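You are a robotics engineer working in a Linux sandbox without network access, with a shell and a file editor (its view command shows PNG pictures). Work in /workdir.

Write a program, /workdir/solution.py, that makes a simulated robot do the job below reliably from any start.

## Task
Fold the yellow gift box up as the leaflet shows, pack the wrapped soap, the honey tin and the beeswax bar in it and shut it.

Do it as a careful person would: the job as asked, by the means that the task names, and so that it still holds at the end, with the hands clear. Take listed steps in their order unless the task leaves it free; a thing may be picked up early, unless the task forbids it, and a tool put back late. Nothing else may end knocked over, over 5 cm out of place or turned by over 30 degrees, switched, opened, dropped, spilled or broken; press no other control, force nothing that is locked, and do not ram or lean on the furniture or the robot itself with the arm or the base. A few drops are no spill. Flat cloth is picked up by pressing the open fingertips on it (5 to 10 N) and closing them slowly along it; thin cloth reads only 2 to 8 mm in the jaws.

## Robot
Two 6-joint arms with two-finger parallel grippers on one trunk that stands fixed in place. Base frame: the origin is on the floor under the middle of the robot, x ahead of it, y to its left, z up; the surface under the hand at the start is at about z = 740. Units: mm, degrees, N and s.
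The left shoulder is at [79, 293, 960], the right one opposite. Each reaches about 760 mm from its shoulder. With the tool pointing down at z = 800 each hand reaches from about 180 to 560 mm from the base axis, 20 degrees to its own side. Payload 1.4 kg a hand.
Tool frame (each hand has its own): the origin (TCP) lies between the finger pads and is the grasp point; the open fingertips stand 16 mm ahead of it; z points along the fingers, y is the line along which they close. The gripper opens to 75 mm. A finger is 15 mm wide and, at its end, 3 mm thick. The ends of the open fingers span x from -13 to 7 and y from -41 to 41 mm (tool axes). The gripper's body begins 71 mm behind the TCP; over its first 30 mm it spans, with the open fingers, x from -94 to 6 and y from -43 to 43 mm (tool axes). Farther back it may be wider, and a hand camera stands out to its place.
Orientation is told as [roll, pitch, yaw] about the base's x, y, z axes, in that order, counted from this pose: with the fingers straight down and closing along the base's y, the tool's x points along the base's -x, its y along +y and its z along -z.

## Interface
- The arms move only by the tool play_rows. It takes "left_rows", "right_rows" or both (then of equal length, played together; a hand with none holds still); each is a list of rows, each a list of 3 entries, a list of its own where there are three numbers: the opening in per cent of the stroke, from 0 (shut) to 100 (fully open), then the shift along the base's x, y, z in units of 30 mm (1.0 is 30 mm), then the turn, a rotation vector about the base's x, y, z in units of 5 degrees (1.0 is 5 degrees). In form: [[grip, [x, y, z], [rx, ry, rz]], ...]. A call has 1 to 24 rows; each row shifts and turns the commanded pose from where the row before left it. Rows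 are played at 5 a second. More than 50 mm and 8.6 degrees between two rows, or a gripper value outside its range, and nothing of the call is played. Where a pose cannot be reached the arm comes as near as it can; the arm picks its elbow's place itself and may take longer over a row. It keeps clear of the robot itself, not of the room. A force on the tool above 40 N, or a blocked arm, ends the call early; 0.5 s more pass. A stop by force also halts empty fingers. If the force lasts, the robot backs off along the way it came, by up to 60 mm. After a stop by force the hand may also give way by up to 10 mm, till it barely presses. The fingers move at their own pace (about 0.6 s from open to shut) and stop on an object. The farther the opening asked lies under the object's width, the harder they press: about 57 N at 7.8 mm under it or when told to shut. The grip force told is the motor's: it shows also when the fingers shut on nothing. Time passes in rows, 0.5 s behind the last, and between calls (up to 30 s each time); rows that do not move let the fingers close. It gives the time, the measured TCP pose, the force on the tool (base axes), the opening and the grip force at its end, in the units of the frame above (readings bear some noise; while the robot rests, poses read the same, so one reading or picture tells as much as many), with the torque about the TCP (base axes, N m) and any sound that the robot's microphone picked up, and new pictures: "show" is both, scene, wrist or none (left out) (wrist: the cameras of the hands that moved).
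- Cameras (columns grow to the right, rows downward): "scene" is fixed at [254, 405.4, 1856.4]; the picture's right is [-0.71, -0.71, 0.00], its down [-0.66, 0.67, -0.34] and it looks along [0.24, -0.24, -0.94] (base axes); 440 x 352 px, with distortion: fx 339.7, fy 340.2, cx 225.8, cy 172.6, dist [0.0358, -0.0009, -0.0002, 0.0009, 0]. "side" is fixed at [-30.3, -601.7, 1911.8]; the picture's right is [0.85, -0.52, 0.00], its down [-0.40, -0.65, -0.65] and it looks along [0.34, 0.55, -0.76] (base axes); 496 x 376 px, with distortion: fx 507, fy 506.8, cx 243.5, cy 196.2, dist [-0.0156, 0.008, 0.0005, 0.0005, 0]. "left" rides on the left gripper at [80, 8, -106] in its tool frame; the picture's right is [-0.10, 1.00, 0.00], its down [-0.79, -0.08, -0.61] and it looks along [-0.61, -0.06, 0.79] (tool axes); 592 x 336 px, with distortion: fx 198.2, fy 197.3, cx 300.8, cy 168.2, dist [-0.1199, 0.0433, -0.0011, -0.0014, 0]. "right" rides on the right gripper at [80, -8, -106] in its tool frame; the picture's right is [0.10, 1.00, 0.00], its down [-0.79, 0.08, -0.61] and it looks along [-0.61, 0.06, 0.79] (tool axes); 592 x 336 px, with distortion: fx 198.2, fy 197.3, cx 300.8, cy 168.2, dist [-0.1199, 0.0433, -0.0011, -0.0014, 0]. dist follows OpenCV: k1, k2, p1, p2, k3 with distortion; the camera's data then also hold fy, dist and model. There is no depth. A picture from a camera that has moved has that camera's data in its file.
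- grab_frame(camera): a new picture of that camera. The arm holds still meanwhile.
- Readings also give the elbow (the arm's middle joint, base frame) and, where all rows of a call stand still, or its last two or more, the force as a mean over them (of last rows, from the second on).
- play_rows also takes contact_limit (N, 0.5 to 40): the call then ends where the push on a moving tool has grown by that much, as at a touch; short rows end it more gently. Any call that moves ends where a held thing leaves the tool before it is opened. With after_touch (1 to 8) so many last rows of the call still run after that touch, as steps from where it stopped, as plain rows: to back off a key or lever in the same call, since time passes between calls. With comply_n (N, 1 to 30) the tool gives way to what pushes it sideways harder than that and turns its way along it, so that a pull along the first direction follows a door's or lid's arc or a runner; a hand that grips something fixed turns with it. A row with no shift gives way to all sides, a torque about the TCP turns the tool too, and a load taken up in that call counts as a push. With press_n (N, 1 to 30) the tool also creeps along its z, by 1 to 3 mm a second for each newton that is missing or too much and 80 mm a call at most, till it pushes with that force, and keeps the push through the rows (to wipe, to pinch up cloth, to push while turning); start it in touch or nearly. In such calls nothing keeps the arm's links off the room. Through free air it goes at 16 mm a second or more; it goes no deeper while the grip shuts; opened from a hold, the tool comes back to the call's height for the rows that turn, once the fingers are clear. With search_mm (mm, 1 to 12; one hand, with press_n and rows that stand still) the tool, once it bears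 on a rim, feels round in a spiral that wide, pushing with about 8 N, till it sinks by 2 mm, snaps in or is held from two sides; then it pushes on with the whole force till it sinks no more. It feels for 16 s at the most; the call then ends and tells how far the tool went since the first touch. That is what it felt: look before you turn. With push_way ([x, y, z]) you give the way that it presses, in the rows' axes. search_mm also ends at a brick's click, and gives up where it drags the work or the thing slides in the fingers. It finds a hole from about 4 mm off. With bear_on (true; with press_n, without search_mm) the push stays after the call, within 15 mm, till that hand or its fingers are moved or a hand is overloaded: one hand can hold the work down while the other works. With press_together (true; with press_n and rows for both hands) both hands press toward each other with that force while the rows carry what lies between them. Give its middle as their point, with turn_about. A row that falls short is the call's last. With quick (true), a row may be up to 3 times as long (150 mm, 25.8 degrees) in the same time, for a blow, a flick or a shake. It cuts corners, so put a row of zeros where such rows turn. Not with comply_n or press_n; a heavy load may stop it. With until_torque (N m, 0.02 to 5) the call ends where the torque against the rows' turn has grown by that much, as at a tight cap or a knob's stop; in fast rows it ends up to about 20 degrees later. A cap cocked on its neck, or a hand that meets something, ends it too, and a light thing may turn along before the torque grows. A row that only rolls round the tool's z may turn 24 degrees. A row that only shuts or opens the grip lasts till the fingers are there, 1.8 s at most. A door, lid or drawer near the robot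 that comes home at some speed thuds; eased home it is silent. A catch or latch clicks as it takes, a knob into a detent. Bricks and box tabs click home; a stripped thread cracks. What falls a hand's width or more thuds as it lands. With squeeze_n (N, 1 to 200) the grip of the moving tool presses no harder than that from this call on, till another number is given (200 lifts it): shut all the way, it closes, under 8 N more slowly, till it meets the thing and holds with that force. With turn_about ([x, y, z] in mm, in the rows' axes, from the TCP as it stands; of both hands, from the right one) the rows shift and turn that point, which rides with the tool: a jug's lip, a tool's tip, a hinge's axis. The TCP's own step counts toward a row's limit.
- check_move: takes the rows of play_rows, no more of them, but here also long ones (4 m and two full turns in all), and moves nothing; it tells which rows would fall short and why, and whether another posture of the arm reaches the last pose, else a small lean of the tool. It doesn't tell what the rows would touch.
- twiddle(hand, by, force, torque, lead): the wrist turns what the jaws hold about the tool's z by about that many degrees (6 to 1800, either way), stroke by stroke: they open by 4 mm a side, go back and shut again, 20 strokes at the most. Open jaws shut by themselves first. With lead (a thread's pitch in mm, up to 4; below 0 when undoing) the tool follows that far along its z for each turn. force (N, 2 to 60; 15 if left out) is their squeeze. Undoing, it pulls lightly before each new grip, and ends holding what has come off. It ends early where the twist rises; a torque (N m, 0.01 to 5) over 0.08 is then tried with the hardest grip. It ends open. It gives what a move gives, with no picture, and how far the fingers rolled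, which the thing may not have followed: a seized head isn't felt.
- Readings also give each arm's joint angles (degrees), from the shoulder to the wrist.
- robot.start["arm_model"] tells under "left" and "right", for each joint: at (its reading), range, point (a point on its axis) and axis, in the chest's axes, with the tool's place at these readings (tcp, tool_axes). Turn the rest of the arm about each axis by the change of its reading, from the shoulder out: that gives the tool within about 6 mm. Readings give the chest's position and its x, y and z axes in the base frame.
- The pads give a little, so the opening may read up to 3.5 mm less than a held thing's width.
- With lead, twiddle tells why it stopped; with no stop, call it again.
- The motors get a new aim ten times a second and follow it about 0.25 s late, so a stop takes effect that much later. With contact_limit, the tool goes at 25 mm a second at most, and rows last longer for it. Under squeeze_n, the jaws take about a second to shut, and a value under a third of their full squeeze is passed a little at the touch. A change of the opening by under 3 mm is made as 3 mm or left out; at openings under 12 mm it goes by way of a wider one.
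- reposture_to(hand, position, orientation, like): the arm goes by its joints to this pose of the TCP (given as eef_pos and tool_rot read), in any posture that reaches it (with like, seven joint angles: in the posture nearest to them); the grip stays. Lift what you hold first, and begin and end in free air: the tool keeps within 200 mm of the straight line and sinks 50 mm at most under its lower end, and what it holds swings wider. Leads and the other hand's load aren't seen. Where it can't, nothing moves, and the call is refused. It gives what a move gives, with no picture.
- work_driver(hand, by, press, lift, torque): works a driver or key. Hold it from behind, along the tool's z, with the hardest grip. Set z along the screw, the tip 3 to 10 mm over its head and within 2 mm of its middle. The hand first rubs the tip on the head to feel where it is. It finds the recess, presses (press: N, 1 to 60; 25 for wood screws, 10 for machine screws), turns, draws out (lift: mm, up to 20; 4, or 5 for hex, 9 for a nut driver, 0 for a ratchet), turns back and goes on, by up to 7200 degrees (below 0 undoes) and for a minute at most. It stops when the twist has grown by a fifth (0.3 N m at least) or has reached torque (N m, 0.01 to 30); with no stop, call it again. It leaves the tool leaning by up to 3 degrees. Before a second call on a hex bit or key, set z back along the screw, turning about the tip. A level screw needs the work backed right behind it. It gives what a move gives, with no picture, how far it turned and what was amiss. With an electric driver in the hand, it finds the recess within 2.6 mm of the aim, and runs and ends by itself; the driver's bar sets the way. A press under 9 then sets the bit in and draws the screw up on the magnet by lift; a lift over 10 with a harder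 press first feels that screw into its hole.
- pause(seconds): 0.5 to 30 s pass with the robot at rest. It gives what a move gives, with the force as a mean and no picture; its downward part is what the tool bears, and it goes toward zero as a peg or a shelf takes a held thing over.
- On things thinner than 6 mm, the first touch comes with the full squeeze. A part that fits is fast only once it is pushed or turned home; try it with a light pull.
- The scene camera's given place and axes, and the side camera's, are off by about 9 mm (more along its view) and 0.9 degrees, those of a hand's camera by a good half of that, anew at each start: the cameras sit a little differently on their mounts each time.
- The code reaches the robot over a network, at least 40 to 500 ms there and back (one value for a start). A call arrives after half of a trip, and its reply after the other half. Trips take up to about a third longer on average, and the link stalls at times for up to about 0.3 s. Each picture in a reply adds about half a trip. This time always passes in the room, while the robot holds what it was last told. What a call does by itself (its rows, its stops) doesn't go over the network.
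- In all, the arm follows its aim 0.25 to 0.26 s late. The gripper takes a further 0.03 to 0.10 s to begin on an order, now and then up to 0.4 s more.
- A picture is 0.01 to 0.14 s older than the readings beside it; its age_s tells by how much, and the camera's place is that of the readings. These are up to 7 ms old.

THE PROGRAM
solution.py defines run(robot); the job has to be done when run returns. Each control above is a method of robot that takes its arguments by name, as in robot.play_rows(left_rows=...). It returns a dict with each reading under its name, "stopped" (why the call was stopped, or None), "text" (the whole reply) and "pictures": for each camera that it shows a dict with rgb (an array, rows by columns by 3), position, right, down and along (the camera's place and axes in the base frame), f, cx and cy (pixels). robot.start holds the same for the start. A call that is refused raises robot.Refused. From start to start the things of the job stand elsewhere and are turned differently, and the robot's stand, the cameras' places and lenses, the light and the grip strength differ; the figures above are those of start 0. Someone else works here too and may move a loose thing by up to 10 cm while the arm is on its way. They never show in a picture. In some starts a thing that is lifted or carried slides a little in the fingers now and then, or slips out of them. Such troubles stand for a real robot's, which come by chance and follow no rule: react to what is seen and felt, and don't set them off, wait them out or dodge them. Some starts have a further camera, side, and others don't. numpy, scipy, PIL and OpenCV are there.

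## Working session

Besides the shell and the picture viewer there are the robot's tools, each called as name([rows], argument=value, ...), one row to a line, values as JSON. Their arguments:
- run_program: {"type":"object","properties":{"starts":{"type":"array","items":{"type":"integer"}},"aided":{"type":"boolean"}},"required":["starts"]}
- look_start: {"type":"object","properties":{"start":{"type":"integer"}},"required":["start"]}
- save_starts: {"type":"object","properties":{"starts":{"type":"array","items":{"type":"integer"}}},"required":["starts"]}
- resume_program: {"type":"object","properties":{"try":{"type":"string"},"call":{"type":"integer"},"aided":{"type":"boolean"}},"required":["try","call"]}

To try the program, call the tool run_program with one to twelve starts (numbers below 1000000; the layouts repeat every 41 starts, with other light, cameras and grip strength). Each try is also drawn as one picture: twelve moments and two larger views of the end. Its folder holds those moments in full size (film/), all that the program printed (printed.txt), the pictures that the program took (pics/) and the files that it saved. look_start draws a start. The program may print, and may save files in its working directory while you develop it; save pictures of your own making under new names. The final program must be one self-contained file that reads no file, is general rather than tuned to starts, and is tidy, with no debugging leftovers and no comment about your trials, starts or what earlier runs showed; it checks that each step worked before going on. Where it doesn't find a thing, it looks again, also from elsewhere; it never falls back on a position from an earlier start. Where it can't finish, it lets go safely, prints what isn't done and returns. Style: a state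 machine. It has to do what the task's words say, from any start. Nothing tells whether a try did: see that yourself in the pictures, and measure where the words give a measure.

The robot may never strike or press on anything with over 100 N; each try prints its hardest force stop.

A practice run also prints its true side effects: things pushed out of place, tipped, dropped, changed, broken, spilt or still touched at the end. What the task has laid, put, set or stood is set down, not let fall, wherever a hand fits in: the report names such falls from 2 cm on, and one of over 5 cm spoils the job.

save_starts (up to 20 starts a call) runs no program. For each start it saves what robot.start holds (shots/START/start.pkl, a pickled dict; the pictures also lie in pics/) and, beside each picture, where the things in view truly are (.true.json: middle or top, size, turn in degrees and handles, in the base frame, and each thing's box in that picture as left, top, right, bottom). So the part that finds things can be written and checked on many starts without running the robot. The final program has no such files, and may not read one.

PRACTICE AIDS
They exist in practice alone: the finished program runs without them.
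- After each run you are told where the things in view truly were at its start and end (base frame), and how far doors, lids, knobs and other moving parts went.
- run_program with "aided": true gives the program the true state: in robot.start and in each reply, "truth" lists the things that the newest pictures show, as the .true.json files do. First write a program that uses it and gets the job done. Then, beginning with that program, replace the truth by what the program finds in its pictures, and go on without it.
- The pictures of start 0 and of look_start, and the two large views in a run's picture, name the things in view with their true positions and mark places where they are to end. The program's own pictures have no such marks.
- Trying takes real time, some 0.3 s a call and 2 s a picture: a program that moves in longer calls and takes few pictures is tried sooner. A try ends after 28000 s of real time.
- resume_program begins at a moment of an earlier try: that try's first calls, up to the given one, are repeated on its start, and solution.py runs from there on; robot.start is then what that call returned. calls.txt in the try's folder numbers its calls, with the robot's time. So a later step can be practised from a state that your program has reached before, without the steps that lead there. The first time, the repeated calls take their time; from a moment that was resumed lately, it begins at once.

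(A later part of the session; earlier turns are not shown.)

```bash
cd /workdir; cat src/e_job.py | sed -n 1,470p
```

```text
# -------------------------------------------------------------------------- the state machine

class State(enum.Enum):
    SURVEY = "finding the blank"
    CALIBRATE = "measuring the arms against the blank"
    CREASE_FRONT = "creasing the front wall"
    RAISE_FRONT = "raising the front wall"
    RAISE_BACK = "raising the back wall"
    FOLD_EARS = "folding the ears in"
    CREASE_FLAP = "bending a side flap up"
    ROLL_WALL = "rolling a side wall in"
    PACK = "packing"
    CREASE_TUCK = "folding the tuck flap"
    FOLD_WING = "folding a wing"
    SHUT_LID = "shutting the lid"
    PRESS_LID = "pressing the lid home"
    FINISH = "taking the hands away"
    DONE = "done"


GRIPS = {"flat": (grip_flat, [(0,), (-45,), (45,)]),
         "front": (grip_front, [(45, 0, -1), (50, -30, 1)]),
         "wall": (grip_wall, [(52,)])}
PARKED = {LEFT: vec(45, -10, 100, 80, 0, 0), RIGHT: vec(-25, -10, 100, 80, 0, 0)}
LATCHED = {"outer": 90, "top": 81, "inner": 99, "front ear": 89.5, "back ear": 89.5}
CURLED = {"outer": 48, "top": 56, "inner": 49, "front ear": 85, "back ear": 85}
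CLAMP_HEIGHTS = (17, 28, 14, 28, 20)
PACKING_ORDER, PACK_HEIGHT = (WAX, SOAP, TIN), 115
LOOKOUTS = [(480, -280), (620, -130), (440, -20), (340, -200), (600, -420)]
CREASE_PEAKS = (52, 43, 34)
PUSHING_YAWS = (70, -100, 90, -120)
MOST_TRIES = 5
AMPLE = 12


def rest_after(peak):
    """The angle to which a crease springs back."""
    return 0.68 * peak - 12


def slants_for(angle):
    """The slants at which the fingers get under a front wall that stands so far up."""
    return (25, 16, 7)[:1 + (angle > 13) + (angle > 19)]


def bends_back(fold):
    """Whether anything but the table keeps a fold from going below zero."""
    return fold.endswith(("ear", "wing", "lid", "tuck"))


class Job:
    def __init__(self, robot):
        self.belief = Belief()
        self.rig, self.planner = Rig(robot, self.belief), Planner(self.belief)
        self.first_views = [View(name, picture, robot.start) for name, picture in robot.start["pictures"].items()]
        self.views = []
        self.holds = {LEFT: None, RIGHT: None}      # the kind of hold that each hand has on the box
        self.engaged = set()                        # the hands that are not in free air
        self.load = None                            # the carrying hand, and how to put its good back
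        self.spots = {}                             # where each good was last seen
        self.board = None
        self.pushes, self.last_way = 0, None        # how often the front wall has been pushed over, and how
        self.flat_ears = {name for name in FOLDS if name.endswith("ear")}
        self.surveyed = self.creased = self.finished = False
        self.calibrated, self.rolled, self.latched, self.packed = set(), set(), set(), set()
        self.tries = collections.Counter()

    # ------------------------------------------------------------------------- transitions

    def run(self):
        state, subject = self.next_state()
        while state is not State.DONE:
            self.tries[state, subject] += 1
            if self.tries[state, subject] > MOST_TRIES:
                return self.give_up(state, subject)
            try:
                getattr(self, state.name.lower())(*[subject] * (subject is not None))
            except Shifted:
                self.tries[state, subject] -= 0.5
            except Trouble as trouble:
                print(f"Trouble in {state.value}: {trouble}")
                self.recover()
            state, subject = self.next_state()
        print("The box is folded, packed and shut.")

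    def next_state(self):
        """The first step that the box, as last seen, still needs."""
        folds = self.belief.folds
        if not self.surveyed:
            return State.SURVEY, None
        for side in set(HAND) - self.calibrated:
            return State.CALIBRATE, side
        if folds["back"] < 40:
            if folds["front"] < 4 or not self.creased:
                return State.CREASE_FRONT, None
            if folds["front"] < (87 if self.pushes < 2 else 78):
                return State.RAISE_FRONT, None
            return State.RAISE_BACK, None
        loose = [side for side in (RIGHT, LEFT) if side not in self.latched]
        for side in loose:
            if side not in self.rolled and self.open_ears(side):
                return State.FOLD_EARS, side
            if side not in self.rolled and folds[SIDE[side] + "outer"] < 17:
                return State.CREASE_FLAP, side
        for side in loose:
            return State.ROLL_WALL, side
        for good in PACKING_ORDER:
            if good not in self.packed:
                return State.PACK, good
        if folds["lid"] < 55:
            if folds["tuck"] < 62:
                return State.CREASE_TUCK, None
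            for side in (RIGHT, LEFT):
                if folds[SIDE[side] + "wing"] < 82:
                    return State.FOLD_WING, side
            return State.SHUT_LID, None
        if folds["lid"] < 86:
            return State.PRESS_LID, None
        return (State.DONE if self.finished else State.FINISH), None

    def open_ears(self, side):
        return [wall for wall in ("front", "back") if self.belief.folds[f"{SIDE[side]}{wall} ear"] < 52]

    def recover(self):
        """Lets go of everything, takes the hands away and measures the whole box again."""
        for step in (self.put_back, self.back_out, self.park, self.look_again):
            try:
                step()
            except (Trouble, Shifted) as trouble:
                print(f"Trouble in recovering: {trouble}")

    def give_up(self, state, subject):
        self.recover()
        subject = f" ({HAND.get(subject) or subject.name})" if subject else ""
        unpacked = ", ".join(good.name for good in GOODS if good not in self.packed) or "none"
        print(f"Not done: {state.value}{subject} keeps failing. Side walls latched: {len(self.latched)} of 2. "
              f"Goods not packed: {unpacked}. Lid at {self.belief.folds['lid']:.0f} of 90 degrees.")

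    # ---------------------------------------------------------------------------- looking

    def look(self, sides=(), check=()):
        """Measures the box, above all the folds to check. Raises Shifted if it has been moved."""
        names = self.rig.fixed_cameras[:2 if check else 1] + [HAND[side] for side in sides]
        self.views = [self.rig.view(name) for name in names]
        belief, before = self.belief, self.belief.place
        mean, cov = belief.mean.copy(), belief.cov.copy()
        for turn, distance in ((0, 0), (24, 100), (60, 260)):
            if distance:
                belief.locate(self.views[0], turn, distance)
                belief.fit(self.views)
            for name in check:
                belief.sweep(self.views, name, np.arange(-42 if bends_back(name) else 0, 125, 6), 300)
            if belief.fit(self.views):
                break
            belief.mean, belief.cov = mean.copy(), cov.copy()
        else:
            belief.loosen("place", (10, 10, 4))
            raise Trouble("the box does not look as expected")
        if not check and norm((belief.place - before) * (1, 1, 3)) > 22:
            raise Shifted("the box has been moved")

    def expect(self, sigma=6, **angles):
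        """Notes what a step should have made of the folds, and that it may have moved the box."""
        for name in self.free_folds():
            self.belief.loosen(name, 3.5 if abs(self.belief[name][0]) > 10 else 1)
        for name, angle in angles.items():
            self.belief.reset(name, angle, sigma)
        self.belief.loosen("place", (3, 3, 1.5))

    def free_folds(self):
        fast = {SIDE[side] + name for side in self.latched for name in LATCHED}
        fast |= {SIDE[side] + name for side in self.rolled for name in CURLED if name != "outer"}
        fast |= {"front", "back"} if self.latched else set()
        fast |= {prefix + "wing" for prefix in SIDE.values() if self.belief[prefix + "wing"][0] > 82}
        return [name for name in FOLDS if name not in fast | self.flat_ears and "top" not in name]

    def look_again(self):
        if not self.surveyed or len(self.calibrated) < 2:
            return
        self.belief.loosen("place", (10, 10, 5))
        self.look([LEFT, RIGHT], self.free_folds())

    def note_goods(self, views, goods=GOODS):
        """Notes where these views show the goods that lie outside the box."""
        card = placed(self.belief.place, np.vstack(panel_points(self.belief.folds, "cloud")))
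        found = {}
        for good in goods:
            spots = [(misfit + bool(view.side), place) for view in views
                     for misfit, place in spot_good(good, view, self.belief.camera(view), TABLE + BOARD_SIZE[2])
                     if self.planner.clearance(placed(place, Z[None]), skip=("board", *GOODS)) > 25
                     and norm(card[card[:, 2] < TABLE + 30, :2] - place[:2]).min() > 15
                     and all(norm(place[:2] - other[:2]) > 30 for other in found.values())]
            if spots:
                found[good] = min(spots, key=lambda spot: spot[0])[1]
        for good, place in found.items():
            self.note_spot(good, place)
        return found

    def note_spot(self, good, place):
        self.spots[good] = place
        self.planner.set_solid(good, block(place, good.length, good.width, BOARD_SIZE[2] + good.height))

    def forget(self, good):
        del self.planner.solids[good]
        return self.spots.pop(good)

    def note_room(self, views):
        """Notes the leaflet, the goods, their board, and how near the table surely reaches."""
        for view in views:
            corners = None if view.side else spot_leaflet(view, self.belief.camera(view))
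            if corners is not None:
                self.planner.set_solid("leaflet", corners)
                break
        self.note_goods(views)
        known = [np.vstack(self.belief.rims())]
        self.board = spot_board(views[0], self.belief.camera(views[0]), list(self.spots.values()))
        if self.board is not None:
            known.append(block(self.board, *BOARD_SIZE))
            self.planner.set_solid("board", known[-1])
        self.planner.table_edge = np.vstack(known)[:, 0].min() - 20

    # ----------------------------------------------------------------------------- moving

    def follow(self, side, path, place=None):
        self.rig.follow({side: path}, self.belief.place if place is None else place)

    def arm_spheres(self, side, q=None):
        q = self.rig.joints(side) if q is None else q
        return self.belief.true_posture(side, q).spheres(self.rig.arms[side].gap)

    def travel(self, side, q, gap=None):
        arm = self.rig.arms[side]
        gap = arm.gap if gap is None else gap
        load = 45 if self.load else 0
        width = self.rig.gap(side) if self.load else (gap + arm.gap) / 2
        self.rig.swing(side, self.planner.route(side, arm.aim, q, width, self.arm_spheres(-side), load), gap)

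    def make_way(self, side, obstacles):
        """Draws a free arm back until it is well clear of these sets of spheres."""
        for share in (0, 0.35, 0.7, 1):
            q = self.rig.arms[side].aim
            q = q + share * (PARKED[side] - q)
            if self.holds[side] or min(apart(self.arm_spheres(side, q), s) for s in obstacles) > 55:
                break
        if share:
            self.travel(side, q)

    def go_to(self, side, path, place):
        """Brings a hand to the beginning of a path and the other one out of the way."""
        self.let_go(side)
        self.make_way(-side, [self.planner.spheres(side, move, place) for move in path])
        self.travel(side, joints_at(self.belief, side, path[0], place), path[0].gap)

    def begin(self, side, operation, *arguments):
        """Goes to where an operation begins, looks from there and returns its path as then seen."""
        self.go_to(side, sided(operation, side, self.belief.folds, *arguments), self.belief.place)
        self.look([side])
        self.engaged.add(side)
        return sided(operation, side, self.belief.folds, *arguments)

    def end(self, side, *also, **angles):
        """After an operation: measures the folds that it should have made or may have changed."""
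        self.engaged.discard(side)
        self.expect(**angles)
        self.look([side], [*angles, *also])

    def hold(self, side, kind, operation, *arguments):
        path = self.begin(side, operation, *arguments)
        self.follow(side, path.stage("start"))
        self.holds[side] = kind
        self.belief.loosen("place", (1.5, 1.5, 0.7))
        return path

    def held(self, side):
        return self.rig.goal(side, self.belief.place)

    def let_go(self, side):
        if self.holds[side]:
            self.holds[side] = None
            self.follow(side, release(self.held(side)))
            self.engaged.discard(side)
            self.belief.loosen("place", (2, 2, 1))

    def park(self):
        for side in sorted(HAND, key=lambda side: -self.rig.readings[HAND[side] + "_eef_pos"][2]):
            self.let_go(side)
            self.travel(side, PARKED[side])

    def back_out(self):
        """Withdraws the hands from wherever a step has left them, one that holds the box last."""
        for side in sorted(self.engaged, key=lambda side: bool(self.holds[side])):
            try:
                self.withdraw(side)
            except Trouble as trouble:
                print(f"Trouble in withdrawing: {trouble}")
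                self.rig.swing(side, [lifted(self.rig.joints(side), 70)], self.rig.arms[side].gap)
            self.holds[side] = None
            self.engaged.discard(side)
        for side in HAND:
            self.rig.resync(side)

    def withdraw(self, side):
        gap = self.rig.gap(side)
        pinching = self.rig.arms[side].gap < gap - 0.8 or self.holds[side] in ("front", "wall", "ear")
        self.rig.swing(side, [self.rig.joints(side)], min(gap + 24 * pinching, STROKE))
        start = self.rig.arms[side].goal.then(squeeze=FULL_SQUEEZE)
        ends = [start.then(start.point - length * start.axes[:, 2] + rise * Z)
                for length, rise in ((100, 10), (60, 50), (20, 80))]
        end = max(ends, key=lambda move: min(self.planner.leeway(side, move, ON_TABLE), 3))
        self.follow(side, [start, end], ON_TABLE)

    def put_back(self):
        load, self.load = self.load, None
        if load and self.rig.gap(load[0]) > 10:
            side, path, place = load
            if side in self.engaged:
                start = self.rig.measured(side)
                self.follow(side, [start.then(vec(*start.point[:2], PACK_HEIGHT))], ON_TABLE)
            self.travel(side, joints_at(self.belief, side, path[0], place))
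            self.follow(side, path, place)

    def carry(self, side, legs):
        """Slides the box, which this hand holds, through these places."""
        grip, start = self.held(side), self.belief.place
        way = np.vstack([np.linspace(a, b, 4)[1:] for a, b in zip([start, *legs], legs)])
        card = np.vstack(panel_points(self.belief.folds, "rim"))
        self.make_way(-side, [self.planner.spheres(side, grip, place) for place in way]
                      + [(placed(place, card), np.full(len(card), -25)) for place in way])

        def at(place, lift, force):
            axes, origin = table_frame(place)
            return grip.then(grip.point + lift * Z, stride=16).moved(axes, origin - TABLE * Z).then(force=force)

        if self.holds[side] == "flat":
            # The fingertips only both bear on the card, and turn it, while they do not pull it.
            path = Path()
            for place, before in zip(way[2::3], [start, *legs]):
                pull = vec(*(place - before)[:2], 0)
                path += [at(vec(*before[:2], place[2]), 0, grip.force).then(dwell=0.4),
                         at(place, 0, grip.force + 7 * pull / (norm(pull) + 1)).then(dwell=0.4),
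                         at(place, 0, grip.force).then(dwell=0.2)]
        else:
            path = Path(at(place, 1, 0 * Z) for place in way)
            path.append(at(way[-1], 0, grip.force[2] * Z).then(trim=2.5, expect=(0.8, 14)))
        self.belief.mean[self.belief.slots["place"]] = legs[-1]
        self.belief.loosen("place", (3, 3, 1.5))
        self.follow(side, path, ON_TABLE)

    def plan_station(self, side, kind, tasks, shapes, places):
        """(score, side, grip's arguments, places on the way) for each way this hand can bring the box."""
        operation, options = GRIPS[kind]
        if self.holds[side] == kind:
            grips = [(None, self.held(side))]
        else:
            paths = [(option, sided(operation, side, self.belief.folds, *option)) for option in options]
            grips = [(option, path[-1]) for option, path in paths
                     if self.planner.comfort_here([Task(side, path)], footing=FOOTING * 0.3) > 0]
        plans = []
        for option, grip in grips:
            exit_ = Task(side, release(grip)[-1:])
            score, legs = self.planner.station(side, grip, [exit_, *tasks(grip)], shapes, places, kind == "flat")
            if legs is not None:
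                plans.append((score, side, option, legs))
        return plans

    def station(self, holders, kind, tasks, shapes=(), liked=()):
        """Has one of the holders take the box and slide it to where `tasks(side, grip)` have room."""
        shapes = [self.belief.folds] + [{**self.belief.folds, **shape} for shape in shapes]
        for relayed, (attempt, places) in itertools.product((False, True), enumerate([*liked, PLACES, FINE_PLACES])):
            if relayed and not attempt:
                self.relay(holders, kind)
            plans = [plan for side in holders
                     for plan in self.plan_station(side, kind, functools.partial(tasks, side), shapes, places)]
            if plans:
                _, side, option, legs = max(plans, key=lambda plan: plan[0] + 2 * (plan[1] == holders[0]))
                self.bring(side, kind, option, legs)
                return side
        raise Trouble("there is no place with room for this step")

    def relay(self, holders, kind):
        """Has the other hand slide the box to where a holder can take it."""
        operation, options = GRIPS[kind]
        plans = []
        for side, option in itertools.product(holders, options):
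            task = Task(side, sided(operation, side, self.belief.folds, *option))
            plans += self.plan_station(-side, kind, lambda grip: [task], [self.belief.folds], PLACES)
        if plans:
            _, side, option, legs = max(plans, key=lambda plan: plan[0])
            self.bring(side, kind, option, legs)

    def bring(self, side, kind, option, legs):
        if option is not None:
            self.let_go(-side)
            self.hold(side, kind, GRIPS[kind][0], *option)
            if kind == "front":
                self.belief.reset("front", UPRIGHT - 1, 2)
        if legs:
            self.let_go(-side)
            self.carry(side, legs)

    def bear_down(self, side, force):
        self.follow(side, [self.held(side).then(force=-force * Z)])

    # ------------------------------------------------------------------------- the states

    def survey(self):
        aside = vec(15 * (self.tries[State.SURVEY, None] - 1), 0, 0, 0, 0, 0)
        for side, arm in self.rig.arms.items():
            self.rig.swing(side, [lifted(arm.aim, 50), PARKED[side] + side * aside], STROKE)
        fixed = [self.rig.view(name) for name in self.rig.fixed_cameras]
        for view in fixed:
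            self.belief.reset("place", (420, 150, 0), (300, 300, 90))
            self.belief.locate(view, 88, 300)
            if self.belief.fit([view]):
                break
        else:
            raise Trouble("the blank is not to be seen")
        self.note_room(fixed)
        self.surveyed = True

    def calibrate(self, side):
        """Photographs the flat blank from several postures, which tells the arm's errors."""
        shots = []
        for q, gap in zip(self.viewpoints(side), itertools.cycle((STROKE, 35, 10))):
            self.travel(side, q, gap)
            shots.append([self.rig.view("scene"), self.rig.view(HAND[side])])
        self.travel(side, PARKED[side])
        hand_views = [view for view in self.first_views if view.side == side] + [shot[1] for shot in shots]
        self.belief.fit_mount(side, hand_views)
        matches = 0
        for self.views in shots:
            if not self.belief.fit(self.views[:1]):
                self.belief.locate(self.views[0], 48, 160)
            matches += self.belief.fit(self.views)
        if matches < len(shots) - 2:
            raise Trouble(f"the {HAND[side]} camera does not see the blank well")
        self.calibrated.add(side)
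        if len(self.calibrated) == 2:
            self.views = [self.rig.view(name) for name in self.rig.fixed_cameras]
            self.belief.fit(self.views)
            self.note_room(self.views + [view for view in self.first_views if view.side == RIGHT])

    def viewpoints(self, side, count=6):
        """Unlike postures from which a hand's camera sees the blank, in a short order."""
        centre = vec(*self.belief.place[:2], TABLE)
        bearing = atan2(*(centre - shoulder_of(side))[1::-1])
        q = self.planner.random.uniform(np.r_[bearing - 35, LOWEST[1:] + 8], np.r_[bearing + 35, HIGHEST[1:] - 8], (40000, 6))
        arm = Posture(side, q)
        eye, sight = arm.tcp + arm.axes @ EYE, arm.axes @ SIGHT
        distance = norm(centre - eye)
        good = ((dot(centre - eye, sight) > 0.9 * distance) & (eye[:, 2] - TABLE > 0.55 * distance) & (distance > 200)
                & (arm.axes[:, 2, 2] < -0.6) & (arm.tcp[:, 2] > TABLE + 60))
        q, distance = q[good], distance[good]
        spheres = Posture(side, q).spheres(STROKE)
        room = np.min([self.planner.clearance(*spheres), apart(spheres, self.arm_spheres(-side)) - 30,
                       (spheres[0][..., 2] - spheres[1]).min(-1) - TABLE, 6 * leeway(side, q)], 0)
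        candidates = q[room > 45][np.argsort(distance[room > 45])[:max(30, (distance[room > 45] < 310).sum())]]
        if len(candidates) < count:
            raise Trouble("there is no room to look at the blank")
        chosen = [candidates[norm(candidates - self.rig.arms[side].aim).argmin()]]
        while len(chosen) < count:
            distances = norm((candidates[:, None] - chosen) * (2, 1, 1, 1, 1, 0.6)).min(1)
            chosen.append(candidates[np.argsort(distances)[int(0.85 * len(distances))]])
        orders = ([chosen[0], *rest] for rest in itertools.permutations(chosen[1:]))
        return min(orders, key=lambda order: np.abs(np.diff([*order, PARKED[side]], axis=0)).max(1).sum())

    def first_with_room(self, ways, footing=FOOTING):
        """Of (way, tasks) in the order of liking, the first with ample room here, or the best, or None."""
```

```bash
cd /workdir; cat src/d_ops.py
```

```text
# ---------------------------------------------------------------------------------- the folds
# Each path is written for the left hand and the left side of the box, in the box's frame. It
# begins in free air, and ends there unless it is a hold. Card springs back, so each fold is
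# bent well beyond its angle and kept there for some seconds.

ON_CARD, ON_TWO_CARDS = (0.8, 5), (4, 14)
UPRIGHT = 89


def mirrored_folds(folds, side):
    """The folds as the left hand would meet them if it did the job of this side."""
    if side == LEFT:
        return folds
    swap = {"left": "right", "right": "left"}
    return {" ".join(swap.get(word, word) for word in name.split()): angle for name, angle in folds.items()}


def sided(operation, side, folds, *arguments):
    return operation(mirrored_folds(folds, side), *arguments).on(side)


def pinch_pose(folds, panel, x, y, heading, camera):
    """Point and tool axes for a pinch on a panel, the fingers pointing along the flat blank's heading."""
    axes, shift = panel_frame(folds, panel)
    fingers, closing = vec(cos(heading), sin(heading), 0), camera * Z
    return axes @ vec(x, y, 0) + shift, axes @ np.c_[np.cross(closing, fingers), closing, fingers]


def pinch(point, axes, gap, distance, squeeze, expect):
    path = Path.start(point - distance * axes[:, 2], axes, gap)
    return path.to(point, trim=3).to(gap=0, squeeze=squeeze, expect=expect)


def press(folds, x, y, axes, force, gap=0):
    point = vec(x, y, CARD)
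    path = Path.start(point - 70 * axes[:, 2], axes, gap)
    return path.to(point + 8 * Z).to(point, dwell=0.2).to(force=-force * Z)


# How one hand presses the blank down, and where along the front wall the other one pushes meanwhile.
FRONT_PRESSES = [((33, y, leaning(heading, lean), 16), along)
                 for y, heading, lean, along in ((25, -85, 45, 35), (70, -85, 45, -20), (75, -65, 54, -20))]
BACK_PRESS = (0, 140, slanted(20, -16, 58), 18)


def grip_flat(folds, yaw):
    return press(folds, 0, 0, leaning(0, 0, yaw), 15, gap=STROKE)


def grip_front(folds, y, heading, camera):
    return pinch(*pinch_pose({"front": UPRIGHT}, "front", -93.5, y, heading, camera), 36, 85, 40, ON_CARD)


def grip_wall(folds, lean):
    axes, point = leaning(0, lean), vec(-5, 85, 58 if lean > 45 else 48)
    path = Path.start(point - 70 * axes[:, 2] + 10 * Z, axes, 34)
    return path.to(point + 8 * Z).to(point, trim=3).to(gap=0, squeeze=40, expect=ON_TWO_CARDS)


def release(goal, distance=85):
    """The way out of a hold."""
    path = Path([goal.then(force=0 * Z, relax=True)])
    if goal.squeeze < FULL_SQUEEZE:
        path.to(gap=32, squeeze=FULL_SQUEEZE)
    return path.back(distance)


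def crease_front(folds, peak, anchor, y, force=20):
    """One fingertip stands on the crease, the other takes the free edge and rolls it up."""
    axes, middle = rot(-2.2 * Y) @ leaning(0, 0, -90 * anchor), vec(-94, y, CARD / 2)
    tip = vec(0, 35.5 * anchor, 16)
    foot = middle + axes @ (tip - TIP)
    path = Path.start(middle + 70 * Z, axes, STROKE).to(middle + 8 * Z, trim=1.2)
    path.to(middle, dwell=0.2).to(force=-force * Z, dwell=0.2)
    path.to(foot, tip=tip, dwell=0.2).to(gap=57, squeeze=8, dwell=1.2)
    for angle in (0.8, 1.6, 2.4):
        path.to(axes=rot(angle * Y) @ axes, stage="ease", dwell=0.8)
    path.to(axes=rot(6 * Y) @ axes, stage="roll", stride=7)
    path.to(axes=rot(peak * Y) @ axes, stride=14, dwell=3, expect=(60, 72))
    path.to(gap=STROKE, squeeze=FULL_SQUEEZE, force=0 * Z, stride=22, stage="leave")
    return path.to(foot + vec(0, 0, 25), rot((peak - 6) * Y) @ axes).to(foot + vec(0, 0, 85), rot(10 * Y) @ axes)


def raise_front(folds, slant, yaw, y):
    """The shut fingers lift the front wall's edge and push the wall right over."""
    def behind(angle):
        radius = np.interp(angle, (50, 95, 110, 135), (52, 57, 62, 65))
        return vec(-WALL_X - radius * cos(angle) - 5 * sin(angle), y, 2 + radius * sin(angle) - 3 * cos(angle))

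    def push(angle, force):
        axes = slanted(np.clip((110 - angle) / 2.4, 0, slant), -15, yaw)
        return dict(point=behind(angle), axes=axes, force=force * vec(sin(angle), 0, cos(angle)))

    angle = folds["front"]
    height, edge = max(5, RIM * sin(angle) - 9), -WALL_X - RIM * cos(angle)
    path = Path.start((edge - 20, y, height + 70), push(0, 0)["axes"], 0).to((edge - 16, y, height), trim=1.2)
    if angle < 35:
        path.to((edge + 7, y, height), force=0.8 * X, stride=12, dwell=0.4)
        path.to((edge + 11, y, height + 10), force=X + Z).to((-105, y, max(30, height + 16)))
    for step, force in ((50, 1.3), (65, 1.6), (80, 1.8), (95, 2), (110, 2.2), (125, 2.5), (135, 3)):
        if step > angle:
            path.to(**push(step, force), stride=14)
    # The wall yields slowly, and a hard push at once would squeeze the blank out from under the fingers.
    for step, force, dwell in ((139, 6, 0.8), (142, 8.5, 1), (145, 10.5, 1), (147, 12.5, 1), (149, 14.5, 6)):
        path.to(behind(step), force=force * vec(sin(step + 9), 0, cos(step + 9)), stage="over", dwell=dwell)
    for step in (135, 115, 100, 80):
        path.to(behind(step), force=0 * Z, stride=20, relax=True)
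    return path.to((-100, y, 110))


def tilted(move, angle):
    """A move on the blank when that is tipped so that its left side rises."""
    return move.turned(angle * X, vec(0, -WALL_Y, 0))


def fork(flat, bent, angle):
    """Slips the open jaws over a flap of the tipped blank and shuts them."""
    goal = tilted(Path.start(flat[0], bent[1], 50)[0], angle)
    way = rot(angle * X) @ flat[1][:, 2]
    path = Path.start(goal.point - 70 * way - 40 * goal.axes[:, 2] + 25 * Z, goal.axes, 50)
    path.to(goal.point - 70 * way).to(goal.point, dwell=0.2)
    return path.to(rot(angle * X) @ (bent[0] + WALL_Y * Y) - WALL_Y * Y, gap=0, squeeze=50, dwell=1, expect=ON_CARD)


BACK_TILTS, FLAP_TILTS = (14, 9, 4, 0), (12, 10, 5, 0)


def raise_back(folds):
    """Takes the lid by its wing and swings it over with the back wall."""
    def wing(back, bend):
        shape = {"back": back, "left wing": bend, "lid": -max(0, back - 100)}
        return pinch_pose(shape, "left wing", 172, 92, -105, -1)

    start = min(folds["back"], 14)
    path = fork(wing(start, 0), wing(start, 12), BACK_TILTS[0])
    for back, bend, tilt in zip((4, 9, 14), (15, 18, 20), BACK_TILTS[1:]):
        path.append(tilted(path[-1].then(*wing(max(back, start), bend), stage="lower"), tilt))
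    for back, bend, force in ((30, 12, 0.7), (50, 4, 1.2), (70, 0, 1.6), (90, 0, 2), (105, 0, 2.3),
                              (120, 0, 2.8), (135, 0, 3.3)):
        path.to(*wing(back, bend), force=force * vec(-sin(back), 0, cos(back)), stage="bend",
                dwell=6 * (back == 135))
    for back in (120, 105, 90, 74):
        path.to(*wing(back, 0), force=0 * Z)
    return path.to(gap=34, squeeze=FULL_SQUEEZE).back(80)


def fold_ear(folds, wall):
    """The shut fingers push an ear round."""
    name, sign = f"left {wall} ear", 1 if wall == "back" else -1
    lean, first, last = (56, 8, 40) if wall == "back" else (45, 5, 15)

    def axes(angle):
        return rot(np.interp(angle, (30, 105), (first, last)) * Z) @ rot(-lean * X) @ DOWN

    def behind(angle, distance=7):
        return on_panel({**folds, name: angle}, name, sign * 77.5, 121, -distance)

    start = min(folds[name], 45)
    path = Path.start(behind(start, 25) - 60 * axes(0)[:, 2], axes(0), 0).to(behind(start, 25), trim=2.5)
    for angle in range(15 * math.floor(start / 15 + 0.5), 136, 15):
        path.to(behind(angle), axes(angle), force=panel_normal({**folds, name: angle}, name) * (0.4 + max(angle, 0) / 100))
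    path.to(trim=1.5, dwell=3).to(behind(110), force=0 * Z, relax=True).to(behind(85))
    return path.to(behind(80) - 70 * axes(135)[:, 2])


def crease_flap(folds):
    """Bends a side flap up, so that it stays high enough for a finger to get under it."""
    def flap(outer, top):
        return pinch_pose({"left outer": outer, "left top": top, "left inner": top}, "left inner", 5, 200, -65, -1)

    start = float(np.clip(folds["left outer"], 0, 14))
    path = fork(flap(start, 0), flap(max(start, 4), 5), FLAP_TILTS[0])
    for outer, top, tilt in zip((15, 30, 45), (6, 5, 3), FLAP_TILTS[1:]):
        path.append(tilted(path[-1].then(*flap(outer, top), stage="lower"), tilt))
    path.to(*flap(60, 0), stage="bend").to(*flap(72, 0), trim=2.5, dwell=3.5)
    path.to(*flap(55, 0), relax=True).to(*flap(40, 0))
    return path.to(gap=34, squeeze=FULL_SQUEEZE).back(70)


def hold_back_ear(folds):
    """Holds the box by a back ear; the second stage stands the back wall upright by it."""
    def ear(back, angle):
        return pinch_pose({"back": back, "left back ear": angle}, "left back ear", 97.5, 113, 220, -1)

    path = pinch(*ear(folds["back"], np.clip(folds["left back ear"], 60, 90)), 41, 80, 60, ON_CARD)
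    path.to(*ear(max(68, min(folds["back"], 75)), UPRIGHT), force=-6 * Z)
    for back, force in ((75, 7), (82, 8), (UPRIGHT, 10)):
        path.to(*ear(back, UPRIGHT), force=-force * Z, stage="upright", stride=12)
    return path.to(force=-14 * Z)


def roll_wall(folds, height=17):
    """One finger rolls the flap up and over; both clamp the wall at this height and stroke its tab home."""
    x, gap = 5, 62
    finger = vec(0, -gap / 2 - 2, 16)

    def axes(lean):
        return rot(-lean * X) @ leaning(0, 32)

    def push(outer, top, lean):
        shape = {"left outer": outer, "left top": top, "left inner": top}
        return dict(point=on_panel(shape, "left inner", x, 216, -4), axes=axes(lean),
                    force=panel_normal(shape, "left inner"))

    if folds["left top"] < 25:
        path = Path.start((x - 30, 290, 100), axes(45), 7.5).to((x, 255, 25), dwell=0.2).to((x, 195, 25))
        path.to(push(42, 0, 45)["point"]).to(push(48, 2, 42)["point"], axes(42), gap=gap, tip=finger, dwell=0.4)
        path.to(**push(60, 4, 35)).to(**push(80, 8, 15))
        for outer, top, lean in ((87, 18, 5), (88, 28, 0), (88, 37, 0), (88, 46, 0)):
            path.to(**push(outer, top, lean), stage="roll", dwell=0.4 * (top == 46))
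    else:
        # A flap that is curled already is stood up by the outer finger, with the inner one above it.
        path = Path.start((x - 30, 190, 140), axes(45), gap, finger).to((x, 150, 84)).to((x, 56, 86), stride=14)
        path.to((x, 45, 76), axes(20), stage="roll", dwell=0.4)
    path.to((x, 92 - gap / 2, 55), axes(0), tip=TIP, force=-Z, stride=22, dwell=0.6)
    path.to((x, 92 - gap / 2, 35), dwell=0.4).to((x, 72, 28), gap=40, force=0 * Z, dwell=0.4)
    path.to((x, 79, height), gap=26, stage="clamp", dwell=0.4).to((x, 85, height), gap=0, dwell=1)
    path.to(squeeze=10, stage="stroke", dwell=0.4).to(squeeze=3, dwell=0.4).to(force=-15 * Z, dwell=0.4)
    path.to(force=-20 * Z, stage="harder", dwell=0.6)
    path.to(force=0 * Z, stage="hold").to(gap=22, squeeze=FULL_SQUEEZE).to((0, 85, 45))
    return path.to(gap=0, squeeze=40, expect=ON_TWO_CARDS).to(force=-6 * Z)


def leave_wall(folds):
    """The way off a rolled wall that has not latched and springs open."""
    path = Path.start((5, 79, 28), leaning(0, 32), 26)
    return path.to((5, 62, 35), gap=70, dwell=0.4).back(110)


def crease_tuck(folds):
    """Pinches the tuck flap from the side and bends it far over while the lid leans back."""
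    def tuck(lid, angle):
        return pinch_pose({**folds, "lid": lid, "tuck": angle}, "tuck", 248, 52, -105, -1)

    path = pinch(*tuck(folds["lid"], folds["tuck"]), 52, 75, 40, ON_CARD)
    for lid, angle in ((-15, 50), (-25, 90), (-38, 120), (-52, 146)):
        if angle > folds["tuck"]:
            path.to(*tuck(lid, angle), trim=3, dwell=4.5 * (angle == 146))
    path.to(*tuck(-30, 115), relax=True).to(*tuck(-10, 92)).to(*tuck(5, 86), dwell=2).to(*tuck(-8, 86))
    return path.to(gap=30, squeeze=FULL_SQUEEZE).back(70)


def fold_wing(folds):
    """One finger pushes a wing round; then the jaws clamp it against the lid."""
    def at(y, inward):
        return on_panel(folds, "lid", 165, y, inward)

    axes, gap, radius = pinch_pose(folds, "lid", 165, 0, -110, -1)[1], 56, 46
    path = Path.start(at(180, -25) + 15 * Z, axes, gap, vec(0, -gap / 2 - 2, 16)).to(at(77 + radius, -22), trim=2.5)
    for angle, lead in ((10, 3), (30, 7), (52, 8), (75, 7), (100, 4), (122, 2)):
        path.to(at(77 + radius * cos(angle), lead + radius * sin(angle)), trim=3)
    path.to(at(42, 13), tip=TIP, gap=32, relax=True, dwell=0.4).to(at(38, 7), gap=14, stride=8, dwell=4)
    return path.to(at(42, 16), gap=50, stride=22, dwell=0.4).to(at(110, 16)).to(at(180, 0))


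def shut_lid(folds):
    """The jaws span the ridge of lid and tuck, steer the tuck into the box and press the lid home."""
    back, tip = 91, vec(7, 0, 16)

    def astride(lid, tuck):
        shape = {"back": back, "lid": lid, "tuck": tuck}
        rear, fore = on_panel(shape, "lid", 189, 30, -1.5), on_panel(shape, "tuck", 259, 30, -1.5)
        across = (rear - fore) / norm(rear - fore)
        fingers = cos(65) * vec(across[2], 0, -across[0]) - sin(65) * Y
        return (rear + fore) / 2, np.c_[np.cross(across, fingers), across, fingers], norm(rear - fore)

    lid = folds["back"] + folds["lid"] - back
    point, axes, _ = astride(lid, folds["tuck"])
    path = Path.start(point - 80 * axes[:, 2], axes, STROKE, tip).to(point, trim=2.5)
    for lead, tuck in ((3, 100), (6, 112), (10, 122)):
        point, axes, gap = astride(lid + lead, tuck)
        path.to(point, axes, gap=gap, force=-2 * Z, dwell=0.4)
    for angle in (15, 35, 50, 60, 70):
        if angle > lid + 10:
            force = (1 + angle / 50) * panel_normal({"back": UPRIGHT, "lid": angle}, "lid") - 1.5 * Z
            path.to(*astride(angle, 122)[:2], force=force, trim=3, stage="shut")
    anchor = path[-1].point + path[-1].axes[:, 1] * gap / 2
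    path.to(anchor, tip=tip + gap / 2 * Y)
    path.to(axes=astride(45, 122)[1], tip=tip + 20 * Y, gap=40, force=-4 * Z, dwell=0.4)
    path.to(axes=astride(28, 122)[1], tip=tip + 35 * Y, gap=70, dwell=0.4)
    for angle in (80, 90):
        path.to(on_panel({"back": back, "lid": angle}, "lid", 192, 25, -1.5), force=(45 - angle) / 6 * Z, trim=3)
    path.to(force=-11 * Z, dwell=3).to(force=0 * Z, relax=True)
    return path.to(path[-1].point + 80 * Z)


def press_lid(folds, heading, lean):
    """Presses a lid home that is nearly shut."""
    def on_lid(angle):
        return on_panel({"back": 90, "lid": angle}, "lid", 200, 0, -1.5)

    path = Path.start(on_lid(folds["lid"]) + 60 * Z, leaning(heading, lean, heading), 0)
    path.to(on_lid(folds["lid"]), dwell=0.2).to(on_lid(90), force=-6 * Z, stride=10).to(force=-12 * Z, dwell=3).to(force=0 * Z)
    return path.to(on_lid(90) + 80 * Z)


# A grasp is the fingers' lean along a good's length, and their offset from its middle.
PACKING_GRASP = (30, 0)
FETCHING_GRASPS = [(lean, 0) for lean in (15, 0, -15, 30, -30, 40, 46, 52)] + [(46, -20), (52, -20)]


def good_pose(underside, grasp):
    """Point and axes of the fingertips on a good whose length lies along x."""
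    lean, offset = grasp
    return underside + vec(14 * sin(lean) / cos(lean) + offset, 0, 3.5 + 7 * abs(sin(lean))), leaning(0, lean)


def pick_good(good, support, grasp):
    """In the good's frame: from above it, down to the grip and up again."""
    point, axes = good_pose(vec(-4, 0, support), grasp)
    holding = (good.width - 7, good.width + 4)
    path = Path.start(point + 60 * Z, axes, min(good.width + 32, STROKE)).to(point + 24 * Z, trim=1.5)
    path.to(point, within=9).to(gap=0, squeeze=28, expect=holding)
    return path.to(point + 70 * Z, expect=holding)


def set_good(good, underside, grasp, height):
    """From this height down to where the good rests, and up again without it."""
    point, axes = good_pose(underside, grasp)
    above = vec(point[0] - 8, point[1], height)
    path = Path([Path.start(above, axes, 0)[0].then(squeeze=28)])
    path.to(point + 22 * Z, trim=1.5, expect=(good.width - 7, good.width + 4), within=8)
    path.to(point, force=-Z, stride=12, dwell=0.2, within=26)
    path.to(gap=good.width + 9, squeeze=FULL_SQUEEZE, stage="leave").to(point + 10 * Z, force=0 * Z)
    return path.to(above, stride=22)


def pull_good(good, support, lean, spin, distance):
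    """In a frame that faces away from the arm: the shut fingers draw a good nearer by its top."""
    axes, top = leaning(0, lean) @ rot(spin * Z), vec(-8, 0, support + good.height + 3)
    path = Path.start(top + vec(-20, 0, 50), axes, 0).to(top + 10 * Z, trim=2).to(top, force=-4 * Z, dwell=0.4)
    path.to(top - distance * X, force=-4 * Z - 2 * X, stride=10, dwell=0.4).to(force=0 * Z)
    return path.to(top + vec(-distance, 0, 50), stride=22)
```

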